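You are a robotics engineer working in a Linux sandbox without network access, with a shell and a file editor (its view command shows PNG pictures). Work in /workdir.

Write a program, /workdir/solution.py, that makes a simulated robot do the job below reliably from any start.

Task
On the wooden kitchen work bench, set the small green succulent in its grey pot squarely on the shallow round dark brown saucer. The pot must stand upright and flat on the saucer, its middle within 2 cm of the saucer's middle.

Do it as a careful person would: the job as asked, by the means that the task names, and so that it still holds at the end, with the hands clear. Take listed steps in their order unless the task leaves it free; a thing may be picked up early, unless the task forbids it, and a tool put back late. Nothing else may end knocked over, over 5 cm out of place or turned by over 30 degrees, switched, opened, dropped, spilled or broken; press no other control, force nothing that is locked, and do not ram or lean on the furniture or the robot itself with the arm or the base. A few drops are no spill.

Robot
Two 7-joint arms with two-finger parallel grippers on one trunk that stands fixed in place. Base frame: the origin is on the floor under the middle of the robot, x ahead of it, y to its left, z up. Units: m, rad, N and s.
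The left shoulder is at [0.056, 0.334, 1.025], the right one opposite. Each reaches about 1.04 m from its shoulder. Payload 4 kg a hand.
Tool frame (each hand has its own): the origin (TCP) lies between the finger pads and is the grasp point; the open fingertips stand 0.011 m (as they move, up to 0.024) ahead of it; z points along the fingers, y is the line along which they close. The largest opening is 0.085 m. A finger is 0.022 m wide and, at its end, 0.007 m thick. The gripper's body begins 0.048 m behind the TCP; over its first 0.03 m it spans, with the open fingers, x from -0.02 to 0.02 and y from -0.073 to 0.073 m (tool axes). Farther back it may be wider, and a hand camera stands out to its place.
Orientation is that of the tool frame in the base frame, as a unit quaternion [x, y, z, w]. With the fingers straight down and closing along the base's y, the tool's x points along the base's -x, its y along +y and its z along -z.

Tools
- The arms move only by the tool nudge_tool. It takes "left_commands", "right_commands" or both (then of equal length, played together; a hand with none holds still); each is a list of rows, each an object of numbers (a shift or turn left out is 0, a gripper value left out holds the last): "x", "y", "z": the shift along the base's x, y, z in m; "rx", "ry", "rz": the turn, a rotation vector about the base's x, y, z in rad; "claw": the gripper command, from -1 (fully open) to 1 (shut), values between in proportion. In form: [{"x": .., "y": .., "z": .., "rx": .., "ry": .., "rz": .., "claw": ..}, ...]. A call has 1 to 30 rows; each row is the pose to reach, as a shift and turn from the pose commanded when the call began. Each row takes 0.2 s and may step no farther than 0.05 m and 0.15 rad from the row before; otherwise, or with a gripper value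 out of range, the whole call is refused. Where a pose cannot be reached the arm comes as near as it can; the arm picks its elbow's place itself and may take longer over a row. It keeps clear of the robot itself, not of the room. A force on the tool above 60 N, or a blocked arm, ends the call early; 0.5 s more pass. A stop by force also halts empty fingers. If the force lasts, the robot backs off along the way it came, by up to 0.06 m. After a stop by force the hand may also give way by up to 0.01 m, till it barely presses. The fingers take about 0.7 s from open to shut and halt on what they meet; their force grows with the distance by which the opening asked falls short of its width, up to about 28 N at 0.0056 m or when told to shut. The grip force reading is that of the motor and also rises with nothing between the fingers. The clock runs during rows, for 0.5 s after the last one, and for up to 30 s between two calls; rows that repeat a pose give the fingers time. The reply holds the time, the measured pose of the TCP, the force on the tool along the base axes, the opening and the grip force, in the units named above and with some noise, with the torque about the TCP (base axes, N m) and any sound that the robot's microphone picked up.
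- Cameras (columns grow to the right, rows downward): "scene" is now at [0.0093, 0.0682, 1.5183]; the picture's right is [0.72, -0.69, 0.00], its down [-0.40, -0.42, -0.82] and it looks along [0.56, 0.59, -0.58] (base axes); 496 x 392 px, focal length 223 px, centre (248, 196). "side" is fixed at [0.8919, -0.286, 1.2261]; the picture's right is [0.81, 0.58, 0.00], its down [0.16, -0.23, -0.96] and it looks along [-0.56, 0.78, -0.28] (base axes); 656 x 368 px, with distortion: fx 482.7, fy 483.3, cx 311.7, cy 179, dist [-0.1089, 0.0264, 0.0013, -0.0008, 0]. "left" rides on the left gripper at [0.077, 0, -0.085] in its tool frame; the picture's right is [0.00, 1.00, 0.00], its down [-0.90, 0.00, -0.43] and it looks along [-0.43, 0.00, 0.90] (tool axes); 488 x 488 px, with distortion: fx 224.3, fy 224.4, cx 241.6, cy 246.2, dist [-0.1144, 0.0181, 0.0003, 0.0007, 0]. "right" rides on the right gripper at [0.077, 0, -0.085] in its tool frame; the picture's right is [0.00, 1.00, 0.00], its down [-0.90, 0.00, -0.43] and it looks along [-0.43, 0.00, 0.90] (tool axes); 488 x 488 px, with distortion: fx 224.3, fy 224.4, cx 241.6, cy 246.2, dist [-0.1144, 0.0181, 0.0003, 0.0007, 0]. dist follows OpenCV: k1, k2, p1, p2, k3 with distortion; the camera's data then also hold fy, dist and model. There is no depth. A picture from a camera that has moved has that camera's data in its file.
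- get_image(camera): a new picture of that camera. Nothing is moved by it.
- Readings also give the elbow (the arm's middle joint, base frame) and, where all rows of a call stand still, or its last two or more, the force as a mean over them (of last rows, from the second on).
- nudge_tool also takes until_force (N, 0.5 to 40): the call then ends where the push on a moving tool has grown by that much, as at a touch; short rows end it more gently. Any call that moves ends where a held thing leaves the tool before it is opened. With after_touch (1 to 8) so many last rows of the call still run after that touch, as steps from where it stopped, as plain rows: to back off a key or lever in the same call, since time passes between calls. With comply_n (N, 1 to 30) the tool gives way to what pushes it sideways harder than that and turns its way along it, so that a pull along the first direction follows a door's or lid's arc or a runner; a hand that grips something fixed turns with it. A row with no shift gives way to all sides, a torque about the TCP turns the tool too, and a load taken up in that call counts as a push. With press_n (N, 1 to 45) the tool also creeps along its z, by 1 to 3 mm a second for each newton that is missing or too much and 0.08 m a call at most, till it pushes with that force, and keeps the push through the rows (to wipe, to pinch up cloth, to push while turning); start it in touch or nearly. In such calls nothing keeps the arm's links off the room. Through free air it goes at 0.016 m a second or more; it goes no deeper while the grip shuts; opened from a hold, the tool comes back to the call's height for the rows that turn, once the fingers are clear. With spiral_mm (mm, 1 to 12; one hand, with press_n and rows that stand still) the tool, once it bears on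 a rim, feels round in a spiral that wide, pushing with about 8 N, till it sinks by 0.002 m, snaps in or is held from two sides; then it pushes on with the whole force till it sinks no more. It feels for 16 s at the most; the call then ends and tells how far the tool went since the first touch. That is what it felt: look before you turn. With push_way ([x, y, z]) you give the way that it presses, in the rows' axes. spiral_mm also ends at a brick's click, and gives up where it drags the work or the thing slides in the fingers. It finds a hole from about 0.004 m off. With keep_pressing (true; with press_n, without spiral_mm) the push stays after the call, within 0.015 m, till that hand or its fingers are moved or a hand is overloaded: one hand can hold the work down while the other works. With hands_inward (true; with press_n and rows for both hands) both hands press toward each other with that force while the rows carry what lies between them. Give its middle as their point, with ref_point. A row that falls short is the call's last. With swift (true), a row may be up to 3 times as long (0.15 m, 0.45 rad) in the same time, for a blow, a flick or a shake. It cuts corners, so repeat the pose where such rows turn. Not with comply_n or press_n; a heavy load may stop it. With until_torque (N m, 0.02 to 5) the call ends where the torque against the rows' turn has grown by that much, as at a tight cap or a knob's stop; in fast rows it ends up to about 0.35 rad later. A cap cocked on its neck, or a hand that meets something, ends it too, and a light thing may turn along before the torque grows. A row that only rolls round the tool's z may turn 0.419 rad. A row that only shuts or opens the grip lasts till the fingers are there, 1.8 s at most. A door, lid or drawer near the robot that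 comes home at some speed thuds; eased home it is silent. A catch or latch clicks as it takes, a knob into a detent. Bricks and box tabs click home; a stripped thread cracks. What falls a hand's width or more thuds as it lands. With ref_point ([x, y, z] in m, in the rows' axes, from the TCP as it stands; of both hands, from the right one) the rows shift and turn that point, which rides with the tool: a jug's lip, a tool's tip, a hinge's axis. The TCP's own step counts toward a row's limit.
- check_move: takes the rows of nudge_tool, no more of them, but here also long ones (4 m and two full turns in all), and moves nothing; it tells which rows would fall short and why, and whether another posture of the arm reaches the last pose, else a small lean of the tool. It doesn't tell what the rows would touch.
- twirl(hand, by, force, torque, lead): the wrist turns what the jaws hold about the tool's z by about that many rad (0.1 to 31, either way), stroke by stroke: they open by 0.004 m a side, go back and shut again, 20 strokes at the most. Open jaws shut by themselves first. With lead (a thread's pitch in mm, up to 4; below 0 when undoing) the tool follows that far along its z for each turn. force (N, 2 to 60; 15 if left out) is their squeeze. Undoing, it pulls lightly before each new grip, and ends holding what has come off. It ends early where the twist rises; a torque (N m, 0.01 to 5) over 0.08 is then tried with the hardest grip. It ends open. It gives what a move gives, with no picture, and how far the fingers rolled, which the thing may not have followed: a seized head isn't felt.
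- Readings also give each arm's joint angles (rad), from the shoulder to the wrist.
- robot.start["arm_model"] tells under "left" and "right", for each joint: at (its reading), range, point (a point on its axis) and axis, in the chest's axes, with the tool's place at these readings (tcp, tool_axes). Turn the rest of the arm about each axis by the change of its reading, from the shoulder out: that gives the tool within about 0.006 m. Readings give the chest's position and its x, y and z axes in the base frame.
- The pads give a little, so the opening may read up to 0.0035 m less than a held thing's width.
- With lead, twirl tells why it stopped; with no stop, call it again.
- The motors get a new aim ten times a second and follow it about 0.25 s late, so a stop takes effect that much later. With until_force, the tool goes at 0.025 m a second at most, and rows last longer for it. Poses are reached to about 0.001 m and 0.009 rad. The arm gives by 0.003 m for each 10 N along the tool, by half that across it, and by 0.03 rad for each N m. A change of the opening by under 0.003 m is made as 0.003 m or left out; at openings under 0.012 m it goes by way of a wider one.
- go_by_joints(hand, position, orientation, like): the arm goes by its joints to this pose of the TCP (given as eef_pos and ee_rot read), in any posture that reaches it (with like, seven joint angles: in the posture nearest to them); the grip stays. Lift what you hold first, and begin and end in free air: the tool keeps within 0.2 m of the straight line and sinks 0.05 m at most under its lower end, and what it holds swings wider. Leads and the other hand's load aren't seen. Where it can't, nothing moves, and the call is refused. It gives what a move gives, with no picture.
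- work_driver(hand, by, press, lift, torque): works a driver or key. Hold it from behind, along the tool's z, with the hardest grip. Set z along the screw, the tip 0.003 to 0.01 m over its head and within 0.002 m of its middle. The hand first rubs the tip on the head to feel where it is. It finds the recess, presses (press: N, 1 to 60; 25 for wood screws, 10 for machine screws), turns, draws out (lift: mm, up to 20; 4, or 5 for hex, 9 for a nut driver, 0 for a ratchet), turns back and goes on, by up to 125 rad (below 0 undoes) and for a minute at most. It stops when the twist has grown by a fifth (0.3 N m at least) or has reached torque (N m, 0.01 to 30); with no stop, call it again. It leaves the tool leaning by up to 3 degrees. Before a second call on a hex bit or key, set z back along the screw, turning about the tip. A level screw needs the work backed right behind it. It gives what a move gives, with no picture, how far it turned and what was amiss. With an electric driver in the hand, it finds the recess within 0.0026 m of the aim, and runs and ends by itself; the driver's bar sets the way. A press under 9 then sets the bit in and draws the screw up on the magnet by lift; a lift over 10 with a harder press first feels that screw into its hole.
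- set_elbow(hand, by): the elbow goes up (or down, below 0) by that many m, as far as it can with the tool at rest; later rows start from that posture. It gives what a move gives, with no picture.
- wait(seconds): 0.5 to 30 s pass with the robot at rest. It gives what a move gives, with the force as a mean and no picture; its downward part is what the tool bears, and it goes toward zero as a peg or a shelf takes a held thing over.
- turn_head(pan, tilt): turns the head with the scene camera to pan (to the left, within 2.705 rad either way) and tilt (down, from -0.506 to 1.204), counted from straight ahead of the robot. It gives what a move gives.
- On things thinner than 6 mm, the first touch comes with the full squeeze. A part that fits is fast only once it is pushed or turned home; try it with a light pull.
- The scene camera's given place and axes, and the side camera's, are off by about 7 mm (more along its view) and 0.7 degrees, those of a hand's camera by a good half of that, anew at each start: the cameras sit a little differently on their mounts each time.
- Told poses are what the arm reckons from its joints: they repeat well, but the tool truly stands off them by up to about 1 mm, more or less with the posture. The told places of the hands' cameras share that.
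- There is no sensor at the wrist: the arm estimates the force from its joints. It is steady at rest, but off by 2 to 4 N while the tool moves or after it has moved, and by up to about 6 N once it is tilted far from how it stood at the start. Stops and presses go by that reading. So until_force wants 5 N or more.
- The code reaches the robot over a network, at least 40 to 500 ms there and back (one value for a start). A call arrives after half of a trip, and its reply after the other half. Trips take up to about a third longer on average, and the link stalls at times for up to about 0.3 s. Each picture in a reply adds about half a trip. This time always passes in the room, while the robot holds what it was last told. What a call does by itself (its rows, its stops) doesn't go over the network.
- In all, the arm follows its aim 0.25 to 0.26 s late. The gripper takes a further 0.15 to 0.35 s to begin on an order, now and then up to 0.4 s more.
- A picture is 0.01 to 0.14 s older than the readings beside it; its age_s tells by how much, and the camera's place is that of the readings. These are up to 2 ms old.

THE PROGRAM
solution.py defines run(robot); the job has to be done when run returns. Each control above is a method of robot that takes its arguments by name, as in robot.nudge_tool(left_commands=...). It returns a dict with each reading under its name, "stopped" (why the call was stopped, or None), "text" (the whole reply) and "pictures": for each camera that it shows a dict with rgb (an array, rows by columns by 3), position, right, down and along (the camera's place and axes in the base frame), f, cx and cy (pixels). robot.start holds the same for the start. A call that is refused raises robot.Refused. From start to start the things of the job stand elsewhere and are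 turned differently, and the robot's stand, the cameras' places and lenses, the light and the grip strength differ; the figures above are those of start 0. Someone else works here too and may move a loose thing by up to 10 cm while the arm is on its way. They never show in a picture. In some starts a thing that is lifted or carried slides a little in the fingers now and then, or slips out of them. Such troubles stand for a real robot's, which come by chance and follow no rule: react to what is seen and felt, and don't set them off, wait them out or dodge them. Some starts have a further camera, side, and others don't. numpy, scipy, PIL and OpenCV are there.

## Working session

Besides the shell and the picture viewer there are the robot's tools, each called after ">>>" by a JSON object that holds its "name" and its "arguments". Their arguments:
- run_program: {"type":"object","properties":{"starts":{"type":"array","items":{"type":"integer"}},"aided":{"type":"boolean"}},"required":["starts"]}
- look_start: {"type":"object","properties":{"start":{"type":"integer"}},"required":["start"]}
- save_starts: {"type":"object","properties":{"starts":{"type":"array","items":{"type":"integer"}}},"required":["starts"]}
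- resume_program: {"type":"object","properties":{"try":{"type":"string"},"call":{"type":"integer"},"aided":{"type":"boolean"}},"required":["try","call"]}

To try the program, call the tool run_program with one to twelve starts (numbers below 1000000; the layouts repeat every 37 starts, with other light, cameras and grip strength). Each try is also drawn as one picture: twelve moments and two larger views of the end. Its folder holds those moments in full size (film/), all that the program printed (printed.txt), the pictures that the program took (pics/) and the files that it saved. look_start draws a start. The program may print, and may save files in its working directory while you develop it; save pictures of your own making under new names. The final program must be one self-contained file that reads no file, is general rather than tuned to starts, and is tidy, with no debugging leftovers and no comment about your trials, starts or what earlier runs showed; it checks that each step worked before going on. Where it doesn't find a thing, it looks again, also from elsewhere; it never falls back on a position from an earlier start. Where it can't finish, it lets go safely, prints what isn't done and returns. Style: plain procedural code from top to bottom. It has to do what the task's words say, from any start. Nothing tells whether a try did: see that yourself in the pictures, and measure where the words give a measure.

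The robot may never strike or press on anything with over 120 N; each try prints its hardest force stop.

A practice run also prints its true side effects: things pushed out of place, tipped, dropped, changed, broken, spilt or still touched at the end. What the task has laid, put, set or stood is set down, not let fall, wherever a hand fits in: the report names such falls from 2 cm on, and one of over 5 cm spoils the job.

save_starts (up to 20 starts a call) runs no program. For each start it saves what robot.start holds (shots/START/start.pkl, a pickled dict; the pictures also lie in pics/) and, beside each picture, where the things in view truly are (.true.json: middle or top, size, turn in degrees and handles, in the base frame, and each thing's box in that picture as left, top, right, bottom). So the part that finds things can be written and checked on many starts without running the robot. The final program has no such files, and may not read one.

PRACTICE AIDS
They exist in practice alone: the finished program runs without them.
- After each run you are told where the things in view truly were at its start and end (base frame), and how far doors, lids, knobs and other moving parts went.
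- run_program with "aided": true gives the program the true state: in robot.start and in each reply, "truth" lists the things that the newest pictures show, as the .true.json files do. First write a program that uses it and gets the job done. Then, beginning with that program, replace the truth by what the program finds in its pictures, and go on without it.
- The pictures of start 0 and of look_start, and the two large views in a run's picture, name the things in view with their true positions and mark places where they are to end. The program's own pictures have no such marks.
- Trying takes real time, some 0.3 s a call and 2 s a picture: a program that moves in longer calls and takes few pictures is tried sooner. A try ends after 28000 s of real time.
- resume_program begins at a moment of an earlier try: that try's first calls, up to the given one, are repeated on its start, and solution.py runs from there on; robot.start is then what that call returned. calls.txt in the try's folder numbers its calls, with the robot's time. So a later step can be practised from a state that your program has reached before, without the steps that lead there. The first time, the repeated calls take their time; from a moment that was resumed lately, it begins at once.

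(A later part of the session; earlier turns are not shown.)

View /tmp/m0.png

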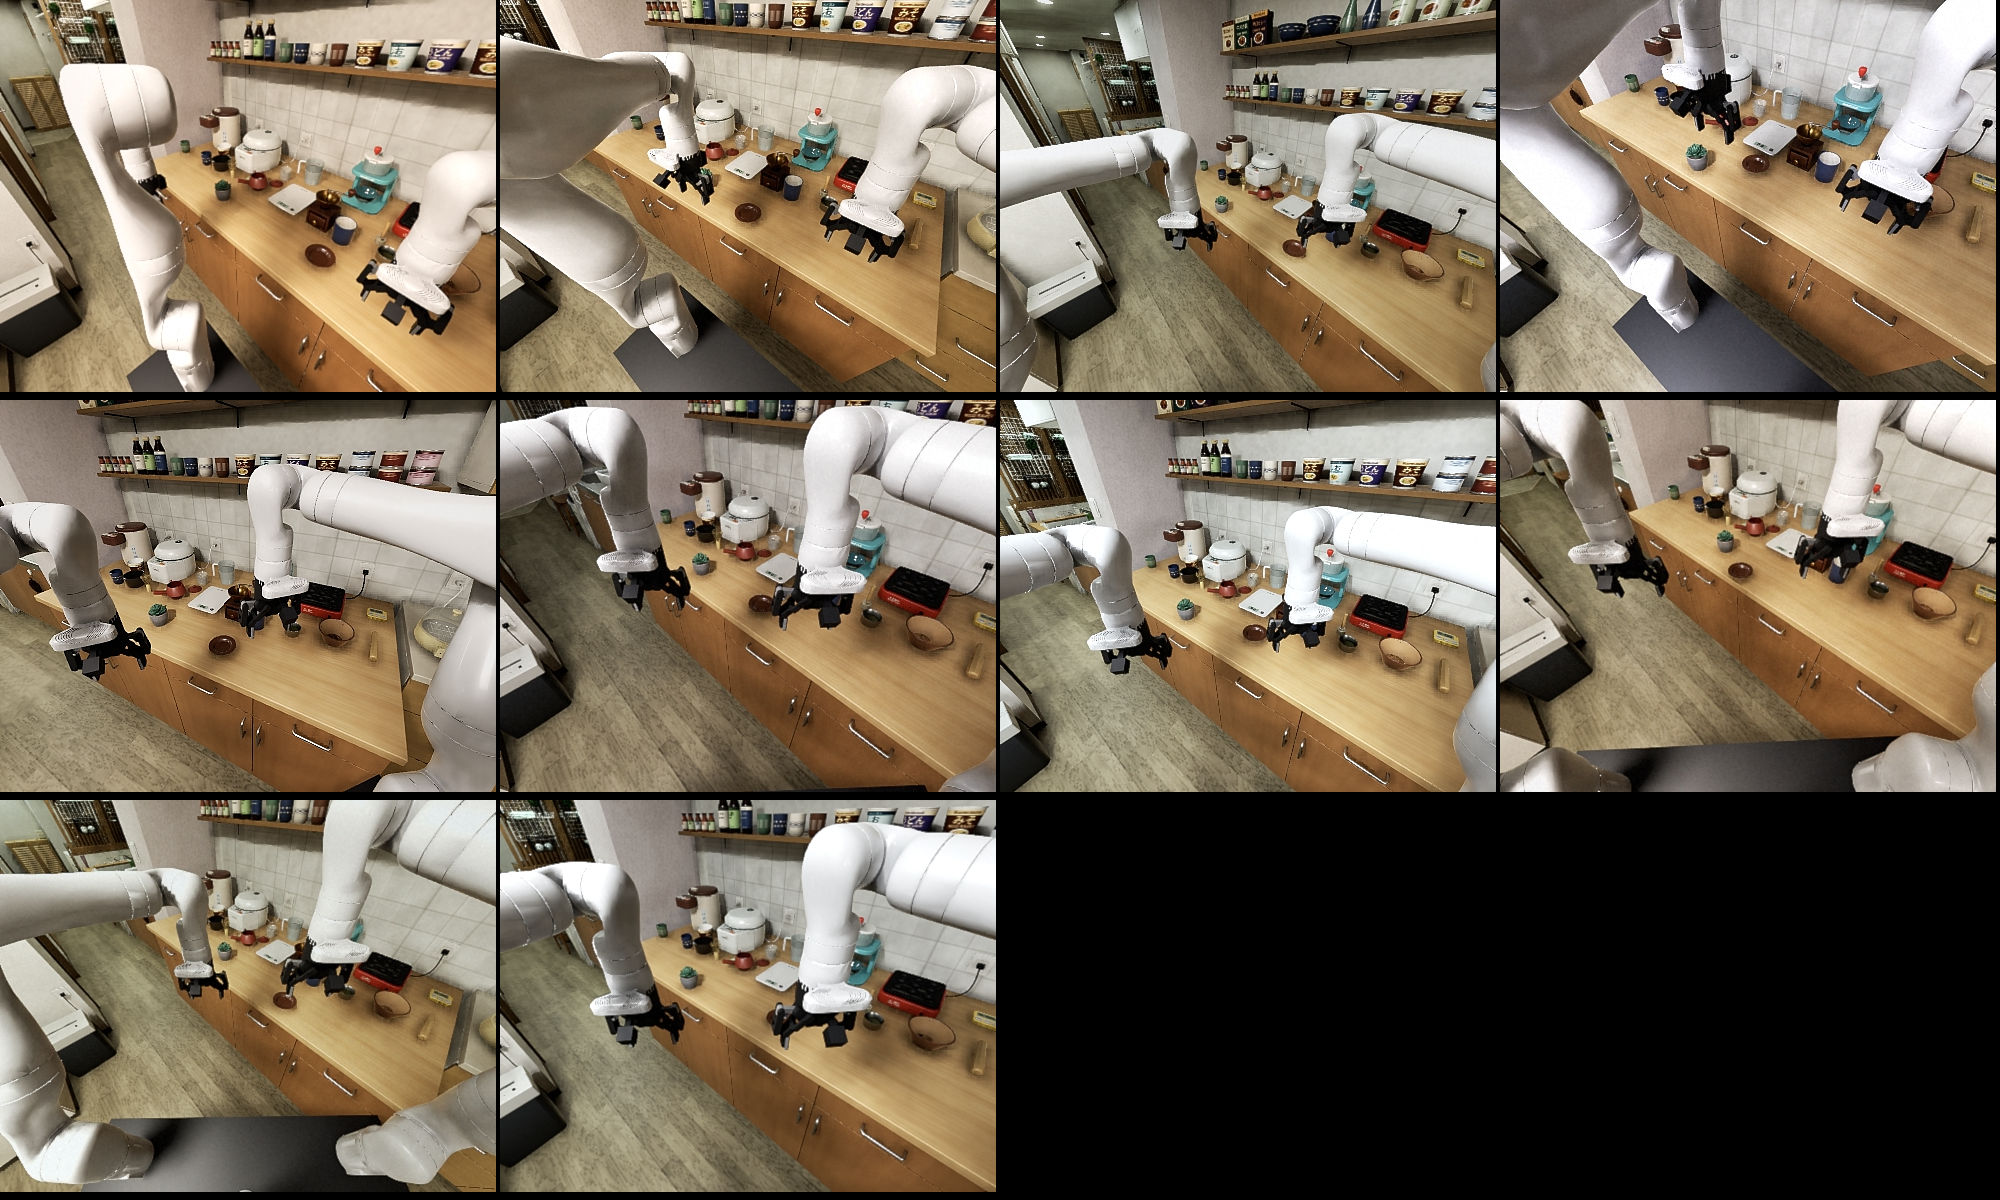

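View /tmp/m1.png

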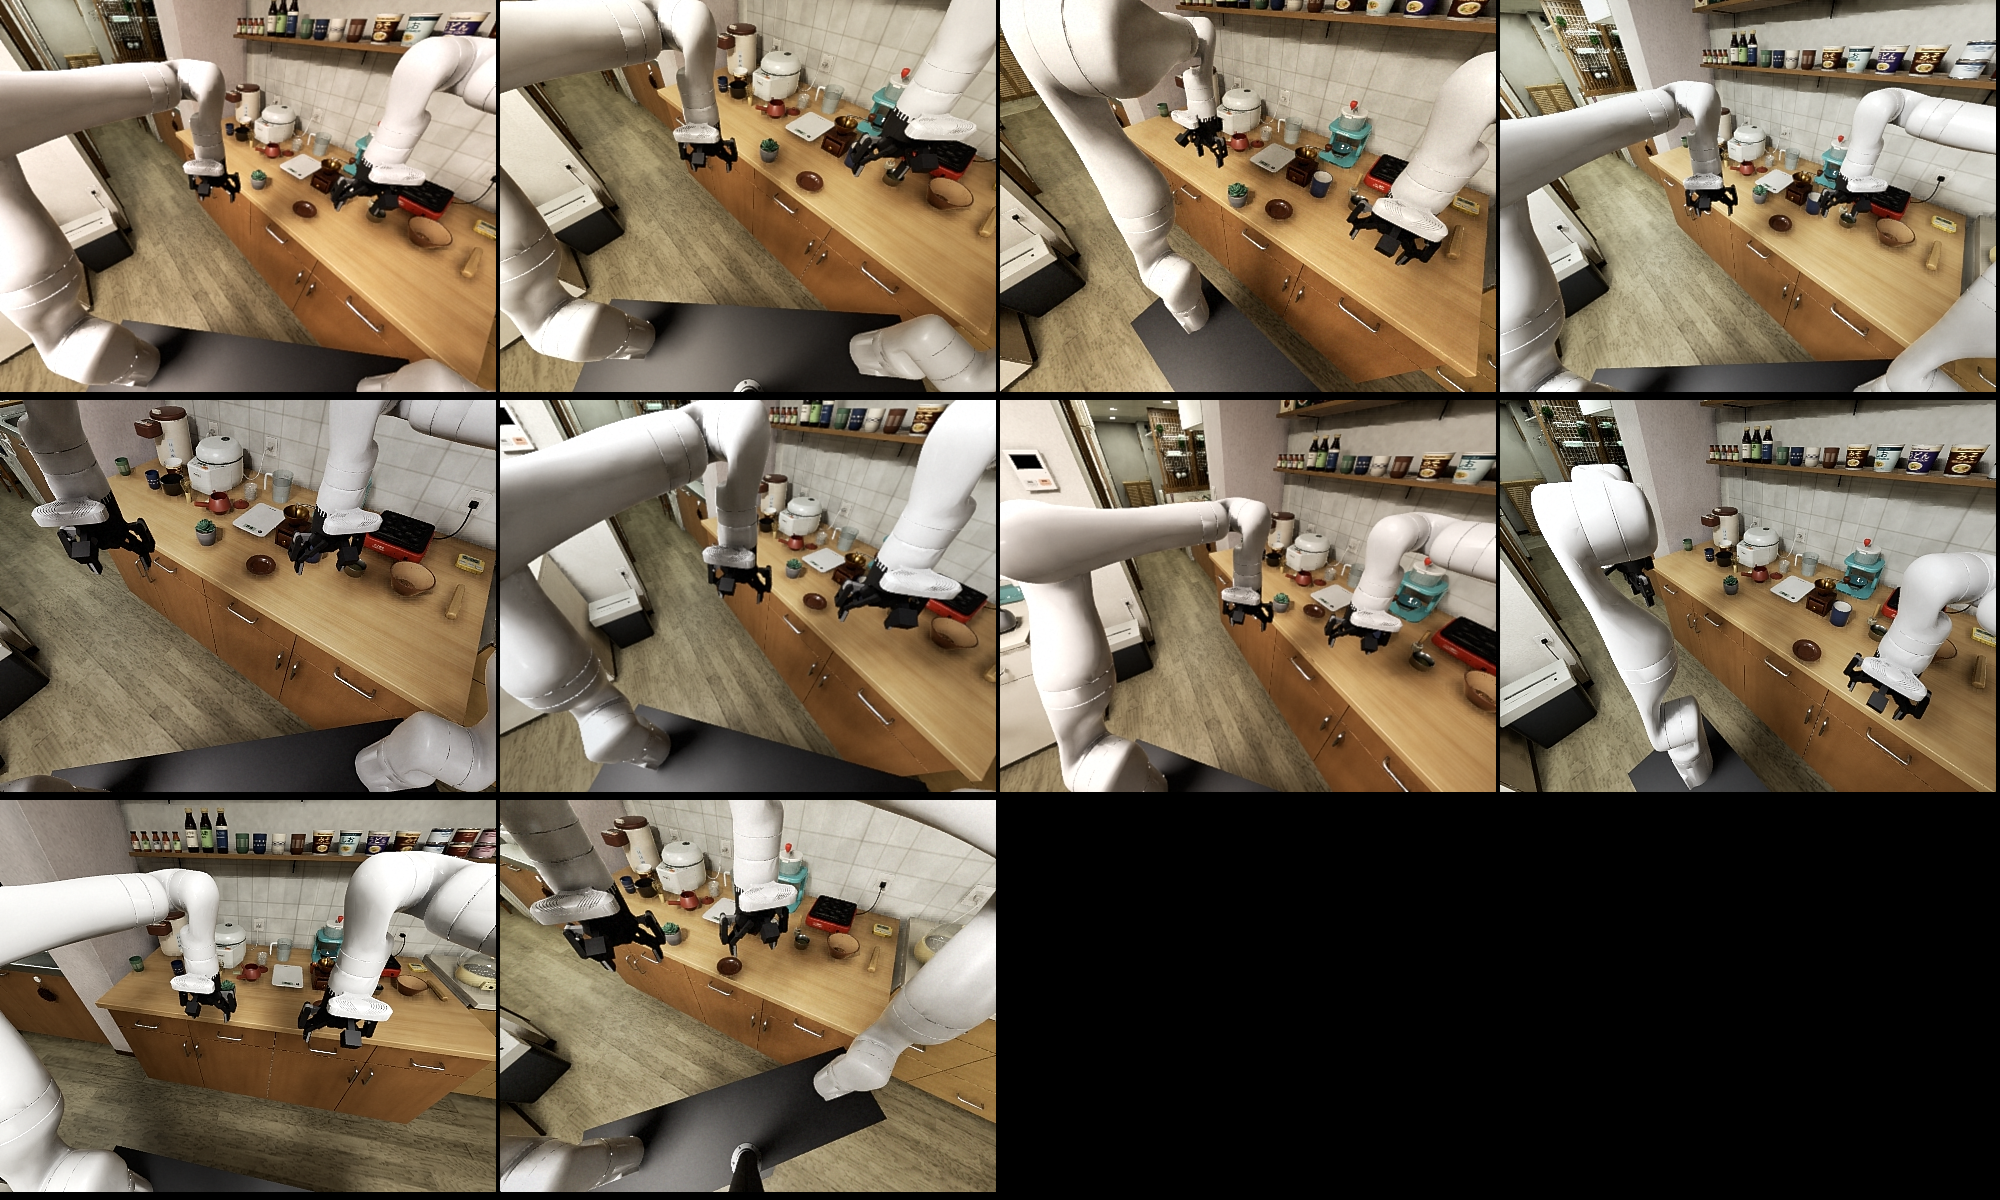

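```bash
cd /workdir; cat > /tmp/crops.py <<'E'
import pickle,json,glob,numpy as np
from PIL import Image, ImageDraw
for name,out in(('succulent','s'),('small dish','d')):
    tiles=[]
    for i in range(20):
        s=pickle.load(open(f'shots/{i}/start.pkl','rb'))
        for c in ('side','left','right','scene'):
            if c not in s['pictures']: continue
            for t in json.load(open(f'shots/{i}/pics/000_{c}.true.json'))['things']:
                if t['name']==name and 'box' in t:
                    b=t['box']; w=max(b[2]-b[0],b[3]-b[1])*0.7; cx=(b[0]+b[2])/2; cy=(b[1]+b[3])/2
                    im=Image.fromarray(s['pictures'][c]['rgb']).crop((int(cx-w),int(cy-w),int(cx+w),int(cy+w))).resize((200,200),Image.BICUBIC)
                    ImageDraw.Draw(im).text((2,2),f'{i} {c} {int(w/0.7)}',fill=(0,255,255)); tiles.append(im)
    W=Image.new('RGB',(2000,200*((len(tiles)+9)//10)))
    for j,im in enumerate(tiles): W.paste(im,((j%10)*200,(j//10)*200))
    W.save(f'/tmp/c{out}.png')
ims=[Image.open(f'shots/{i}/pics/000_side.png') for i in range(12)]
W=Image.new('RGB',(660*3,370*4))
for j,im in enumerate(ims): W.paste(im,((j%3)*660,(j//3)*370))
W.save('/tmp/side.png')
E
python3 /tmp/crops.py; python3 -c "
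import pickle
for i in range(20):
    s=pickle.load(open(f'shots/{i}/start.pkl','rb'))
    p=s['pictures']
    print(i,p['scene']['f'],p['scene']['position'],p['side']['position'],p['side']['f'],p['side']['rgb'].shape,p['left']['f'],p['left']['rgb'].shape,p['left'].get('dist'),p['left']['position']-s['left_eef_pos'])
"
```

```text
0 222.7 [0.0093 0.0682 1.5183] [ 0.8919 -0.286   1.2261] 482.7 (368, 656, 3) 224.3 (488, 488, 3) [-0.1144  0.0181  0.0003  0.0007  0.    ] [-0.077   0.0007  0.0838]
1 212.1 [0.0169 0.052  1.5075] [ 0.683  -0.3963  1.1534] 482.7 (368, 656, 3) 224.3 (488, 488, 3) [-0.1144  0.0181  0.0003  0.0007  0.    ] [-0.0761  0.      0.0843]
2 185.7 [4.3400e-02 1.5000e-03 1.5218e+00] [1.1847 0.6821 1.2204] 482.7 (368, 656, 3) 224.3 (488, 488, 3) [-0.1144  0.0181  0.0003  0.0007  0.    ] [-0.0766 -0.0012  0.0836]
3 241.1 [0.0099 0.0493 1.4957] [ 0.6511 -0.3757  1.2883] 482.7 (368, 656, 3) 224.3 (488, 488, 3) [-0.1144  0.0181  0.0003  0.0007  0.    ] [-0.0764 -0.0004  0.0842]
4 221.6 [ 0.0353 -0.0298  1.5227] [1.2096 0.5812 1.2882] 482.7 (368, 656, 3) 224.3 (488, 488, 3) [-0.1144  0.0181  0.0003  0.0007  0.    ] [-0.0763  0.0005  0.0841]
5 238.3 [ 0.035  -0.0016  1.5103] [1.2703 0.6844 1.1681] 482.7 (368, 656, 3) 224.3 (488, 488, 3) [-0.1144  0.0181  0.0003  0.0007  0.    ] [-7.78e-02  1.00e-04  8.42e-02]
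6 216.7 [ 0.0388 -0.0142  1.5222] [1.3464 0.3709 1.234 ] 482.7 (368, 656, 3) 224.3 (488, 488, 3) [-0.1144  0.0181  0.0003  0.0007  0.    ] [-7.76e-02  1.00e-04  8.40e-02]
7 226.3 [ 0.0298 -0.0038  1.5012] [0.9181 0.7973 1.3538] 482.7 (368, 656, 3) 224.3 (488, 488, 3) [-0.1144  0.0181  0.0003  0.0007  0.    ] [-7.62e-02  1.00e-04  8.40e-02]
8 185.7 [ 2.9300e-02 -1.5000e-03  1.5002e+00] [1.4157 0.2543 1.2924] 466.9 (368, 656, 3) 224.3 (488, 488, 3) [-0.1144  0.0181  0.0003  0.0007  0.    ] [-0.0766  0.0005  0.0838]
9 240.6 [ 0.0364 -0.0084  1.5141] [0.9279 0.8224 1.3805] 482.7 (368, 656, 3) 224.3 (488, 488, 3) [-0.1144  0.0181  0.0003  0.0007  0.    ] [-0.0761 -0.0006  0.0835]
10 189.3 [0.0318 0.009  1.5051] [0.8187 0.6216 1.3382] 482.7 (368, 656, 3) 224.3 (488, 488, 3) [-0.1144  0.0181  0.0003  0.0007  0.    ] [-0.0766  0.0013  0.0834]
11 207.4 [0.0241 0.0043 1.493 ] [ 0.7587 -0.7898  1.1401] 482.7 (368, 656, 3) 224.3 (488, 488, 3) [-0.1144  0.0181  0.0003  0.0007  0.    ] [-0.0761 -0.0004  0.0839]
12 207.8 [0.0096 0.0575 1.5033] [ 0.843  -0.2802  1.207 ] 482.7 (368, 656, 3) 224.3 (488, 488, 3) [-0.1144  0.0181  0.0003  0.0007  0.    ] [-0.0767  0.0008  0.084 ]
13 188.2 [ 0.0368 -0.0019  1.5143] [ 1.3286 -0.2492  1.1503] 482.7 (368, 656, 3) 224.3 (488, 488, 3) [-0.1144  0.0181  0.0003  0.0007  0.    ] [-0.0769  0.001   0.084 ]
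14 252.6 [ 0.0265 -0.0108  1.497 ] [1.0896 0.6081 1.2766] 482.7 (368, 656, 3) 224.3 (488, 488, 3) [-0.1144  0.0181  0.0003  0.0007  0.    ] [-0.0774  0.0004  0.0838]
15 194.8 [0.0297 0.0191 1.5043] [1.3729 0.0774 1.2886] 474.6 (368, 656, 3) 224.3 (488, 488, 3) [-0.1144  0.0181  0.0003  0.0007  0.    ] [-0.0761  0.0004  0.0838]
16 195.1 [0.0342 0.0249 1.5159] [ 0.1013 -0.5519  1.1453] 482.7 (368, 656, 3) 224.3 (488, 488, 3) [-0.1144  0.0181  0.0003  0.0007  0.    ] [-0.0762  0.0005  0.0841]
17 215.4 [0.0121 0.0647 1.517 ] [1.037  1.1114 1.3271] 459.6 (368, 656, 3) 224.3 (488, 488, 3) [-0.1144  0.0181  0.0003  0.0007  0.    ] [-0.0773  0.0005  0.0838]
18 201.2 [0.0346 0.0166 1.5126] [ 0.8905 -0.7468  1.1652] 460.3 (368, 656, 3) 224.3 (488, 488, 3) [-0.1144  0.0181  0.0003  0.0007  0.    ] [-0.0765 -0.0011  0.084 ]
19 193.7 [ 0.0162 -0.0231  1.4876] [ 1.2722 -0.2458  1.2722] 482.7 (368, 656, 3) 224.3 (488, 488, 3) [-0.1144  0.0181  0.0003  0.0007  0.    ] [-0.0764 -0.0006  0.084 ]
```

View /tmp/cs.png

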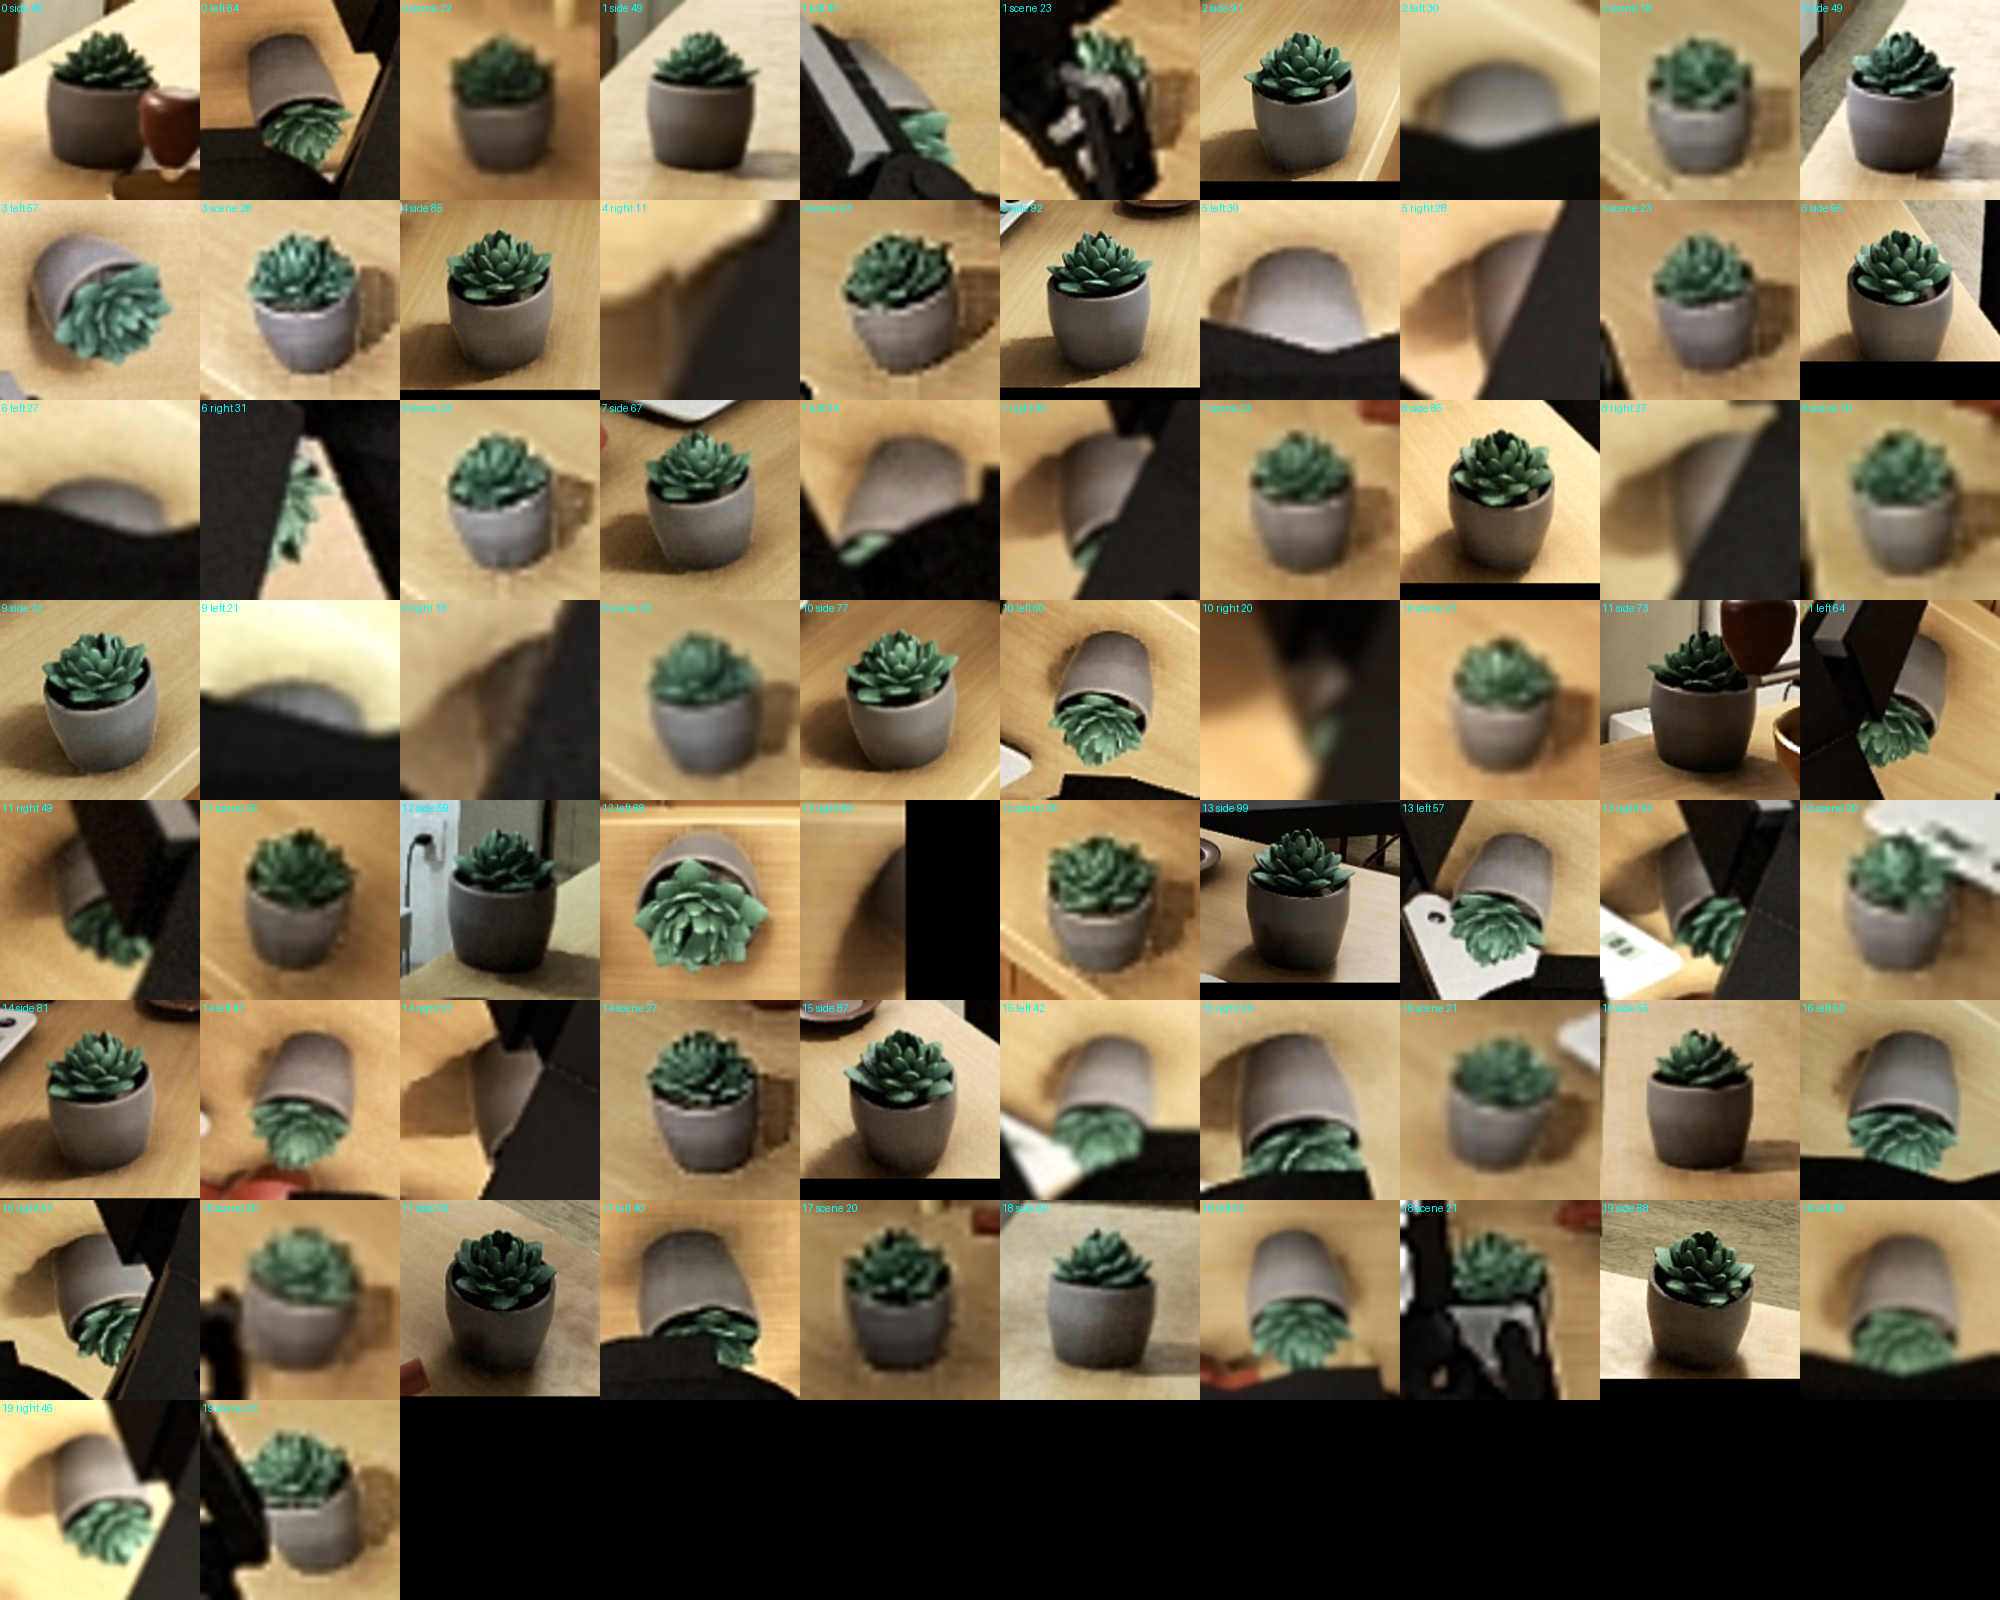

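View /tmp/cd.png

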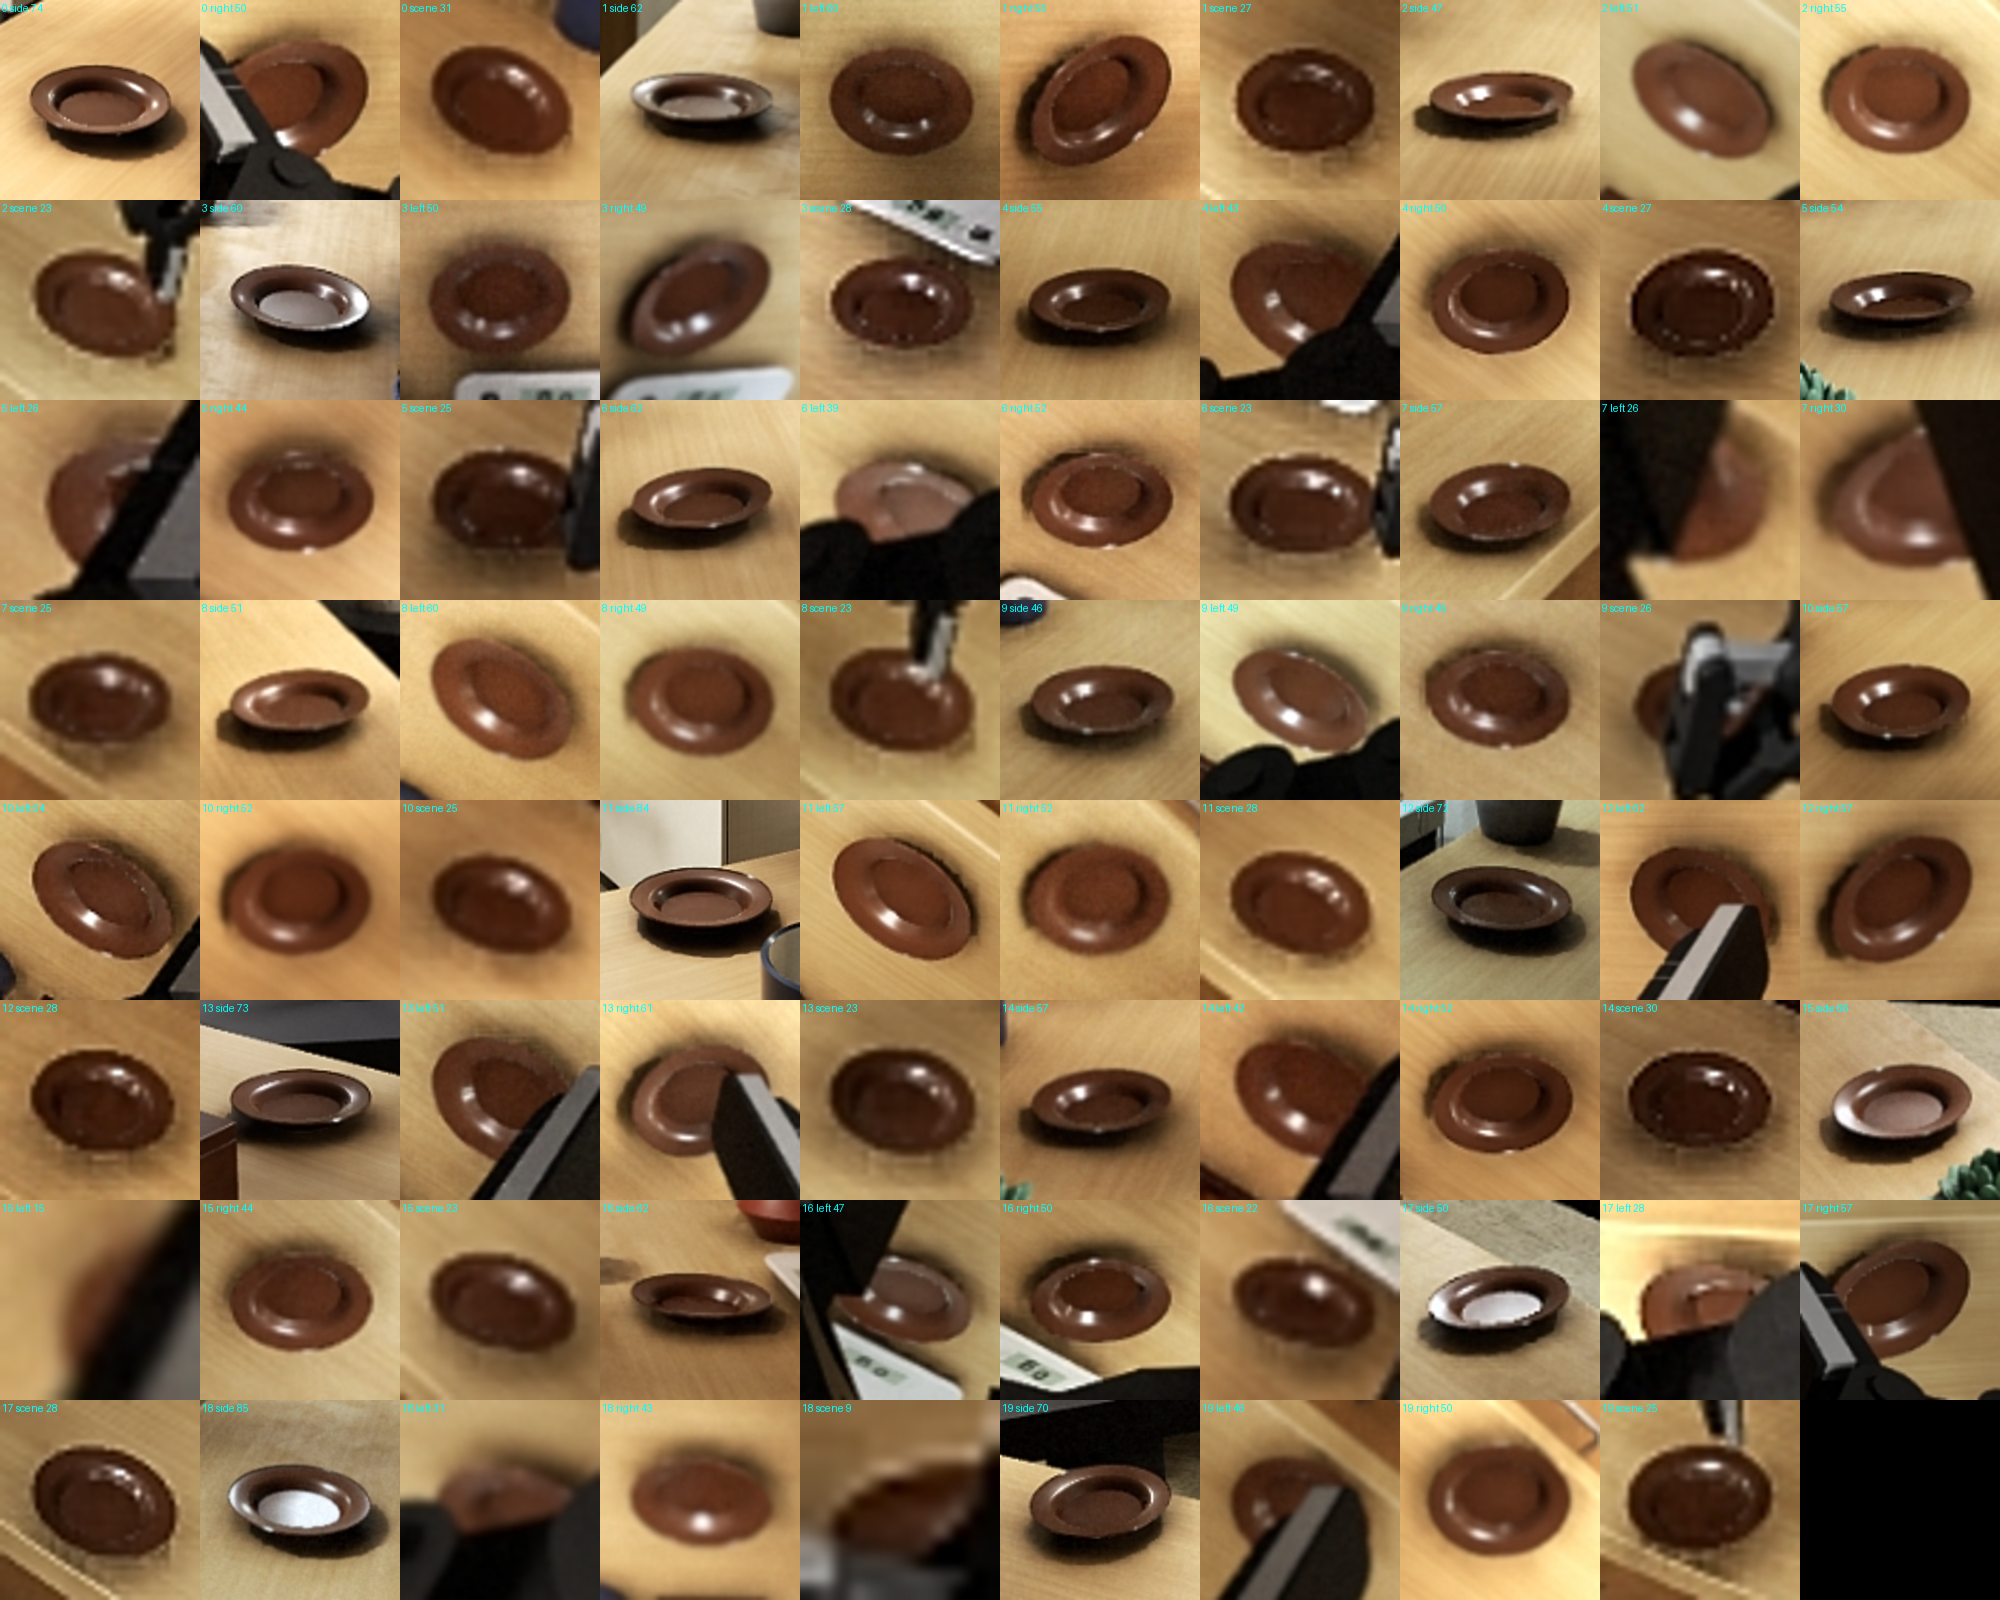

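View /tmp/side.png

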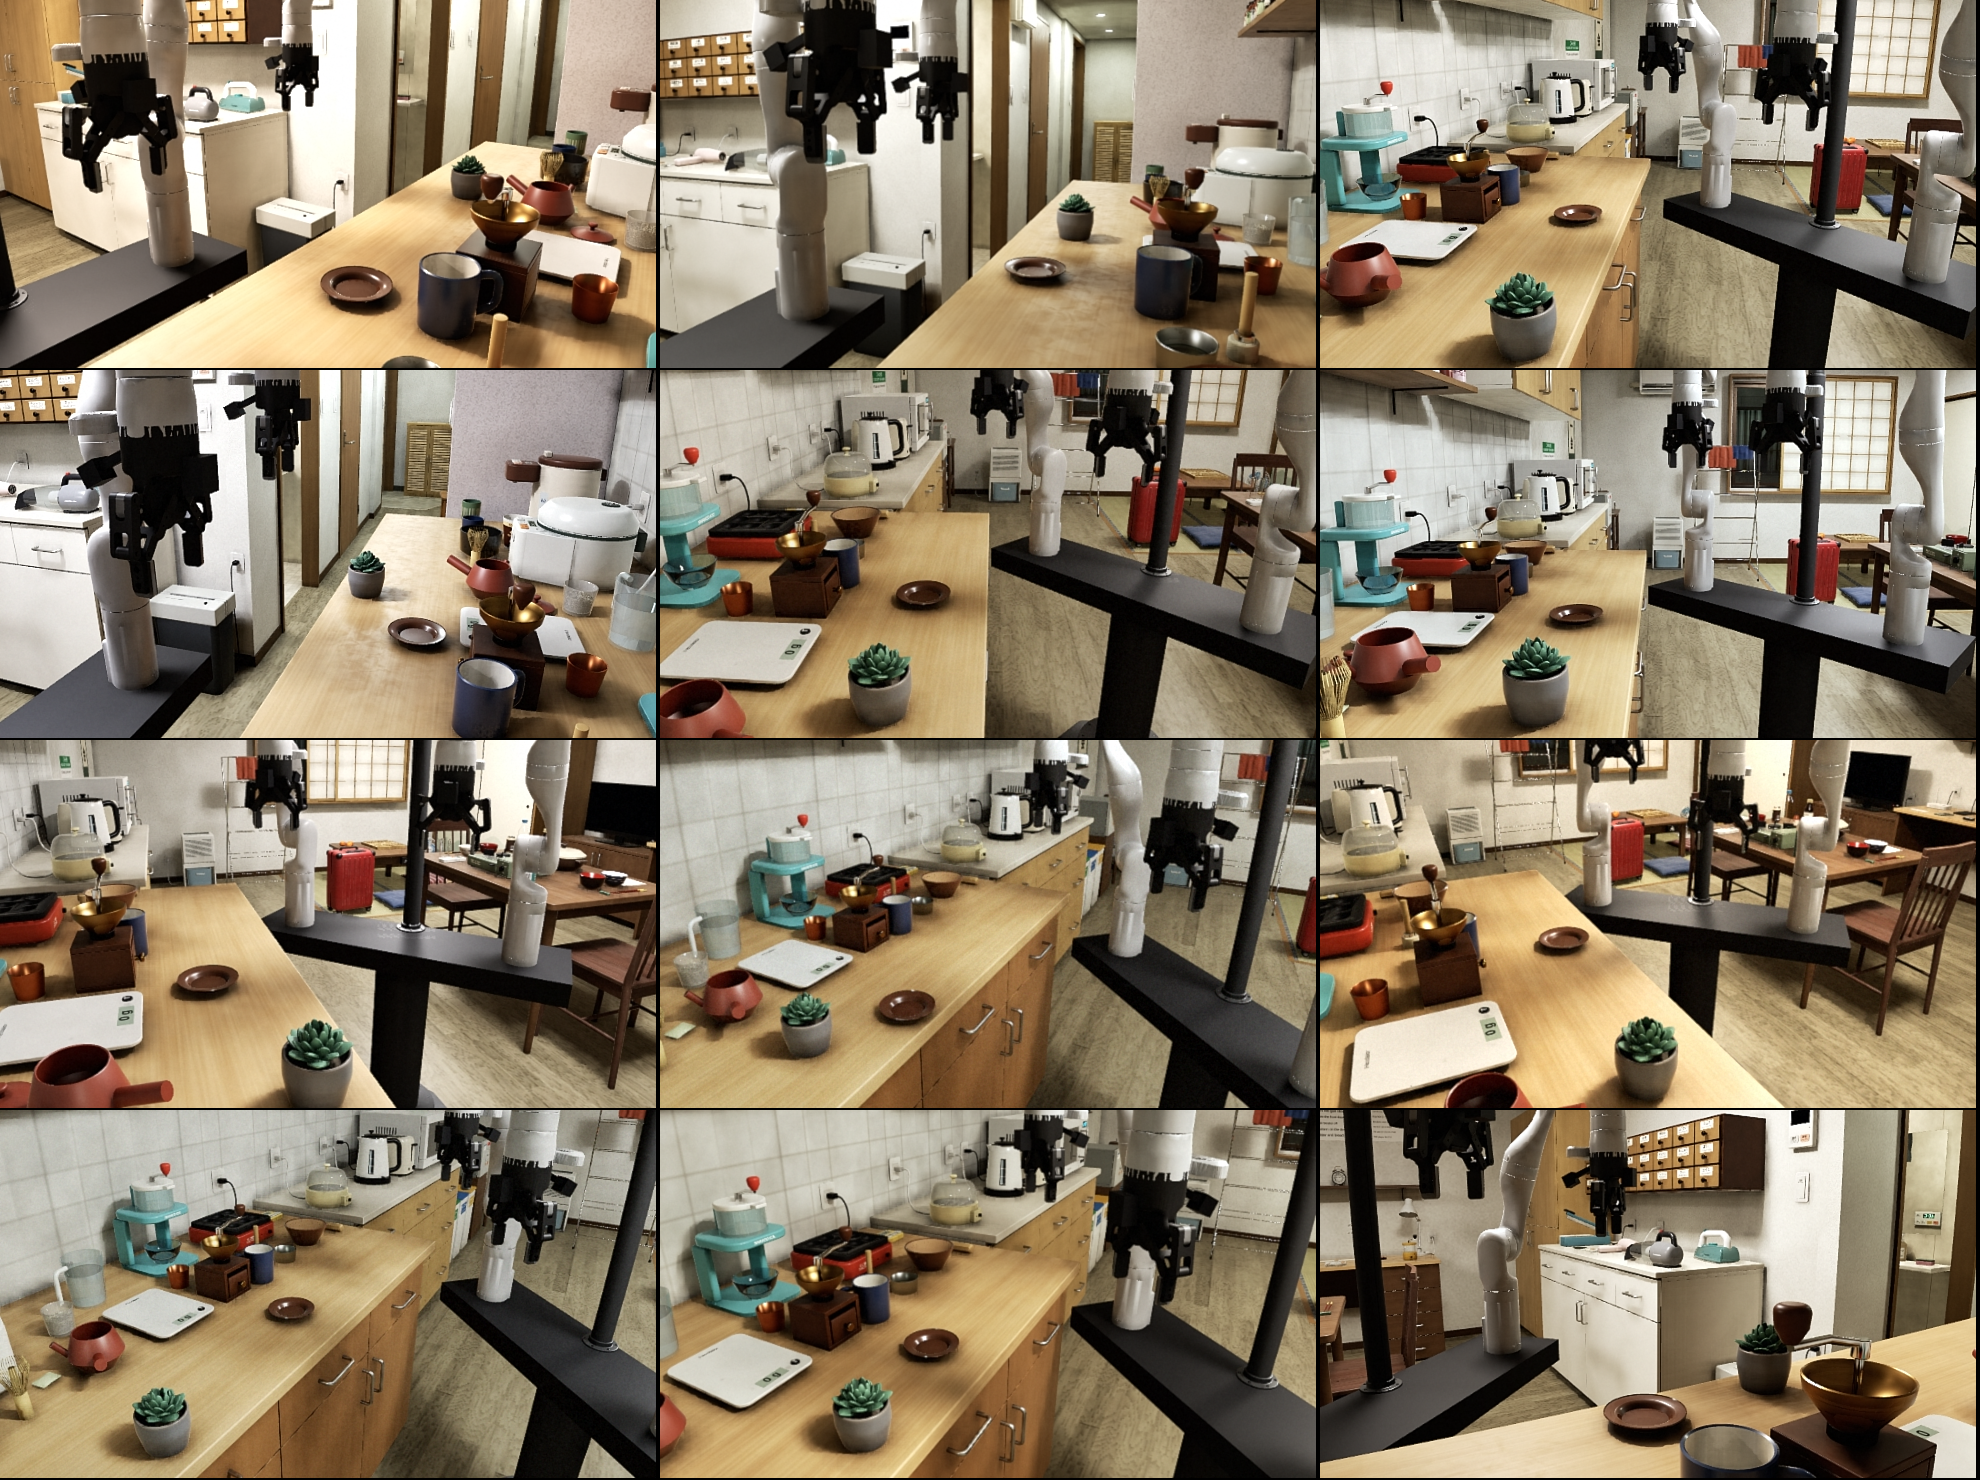

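```bash
mkdir -p /workdir/dev; cd /workdir; cat > dev/lib.py <<'E'
import pickle,json,glob,numpy as np,cv2
from PIL import Image, ImageDraw
def start(i): return pickle.load(open(f'/workdir/shots/{i}/start.pkl','rb'))
def truth(i):
    T={}
    for f in glob.glob(f'/workdir/shots/{i}/pics/*.true.json'):
        for t in json.load(open(f))['things']: T[t['name']]=t
    return T
def project(p,P):
    d=np.asarray(P,float)-p['position']
    z=d@p['along']; x=d@p['right']/z; y=d@p['down']/z
    if 'dist' in p:
        k1,k2,p1,p2,k3=p['dist']; r=x*x+y*y; g=1+r*(k1+r*(k2+r*k3))
        x,y=x*g+2*p1*x*y+p2*(r+2*x*x),y*g+p1*(r+2*y*y)+2*p2*x*y
    return np.stack([p['cx']+p['f']*x,p['cy']+p.get('fy',p['f'])*y],-1)
def loadpic(path):
    p={k:(np.array(v) if isinstance(v,list) else v) for k,v in json.load(open(path[:-4]+'.json')).items()}
    p['rgb']=np.array(Image.open(path).convert('RGB')); return p
def sheet(tiles,cols,path):
    h=max(t.shape[0] for t in tiles); w=max(t.shape[1] for t in tiles)
    W=np.zeros((h*((len(tiles)+cols-1)//cols),w*cols,3),np.uint8)
    for j,t in enumerate(tiles): W[(j//cols)*h:(j//cols)*h+t.shape[0],(j%cols)*w:(j%cols)*w+t.shape[1]]=t
    Image.fromarray(W).save(path)
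E
cat > /tmp/a.py <<'E'
import sys; sys.path.insert(0,'/workdir/dev')
from lib import *
tiles=[]
for i,name in ((13,'succulent'),(5,'succulent'),(11,'succulent'),(11,'small dish'),(18,'small dish'),(0,'small dish')):
    s=start(i); p=s['pictures']['side']; c=np.array(truth(i)[name]['centre'])
    d=c-p['position']; d/=np.linalg.norm(d); r=np.cross(d,[0,0,1]); r/=np.linalg.norm(r); dn=np.cross(d,r)
    print(i,np.degrees(np.arcsin(-d[2])))
    g=(np.arange(640)-320)*0.0002
    P=c+g[None,:,None]*r+g[:,None,None]*dn
    uv=project(p,P).astype(np.float32)
    im=cv2.remap(p['rgb'],uv[...,0],uv[...,1],cv2.INTER_CUBIC)
    im=(255*(im/255.)**0.7).astype(np.uint8)
    for k in range(20,640,50):
        im[k,::4]=(0,255,255); im[::4,k]=(0,255,255)
    tiles.append(im)
sheet(tiles,3,'/tmp/a.png')
E
python3 /tmp/a.py
```

```text
13 24.997325819252623
5 25.104159854622193
11 17.817204852719744
11 25.14716471230609
18 29.327005047313648
0 29.379563794691197
```

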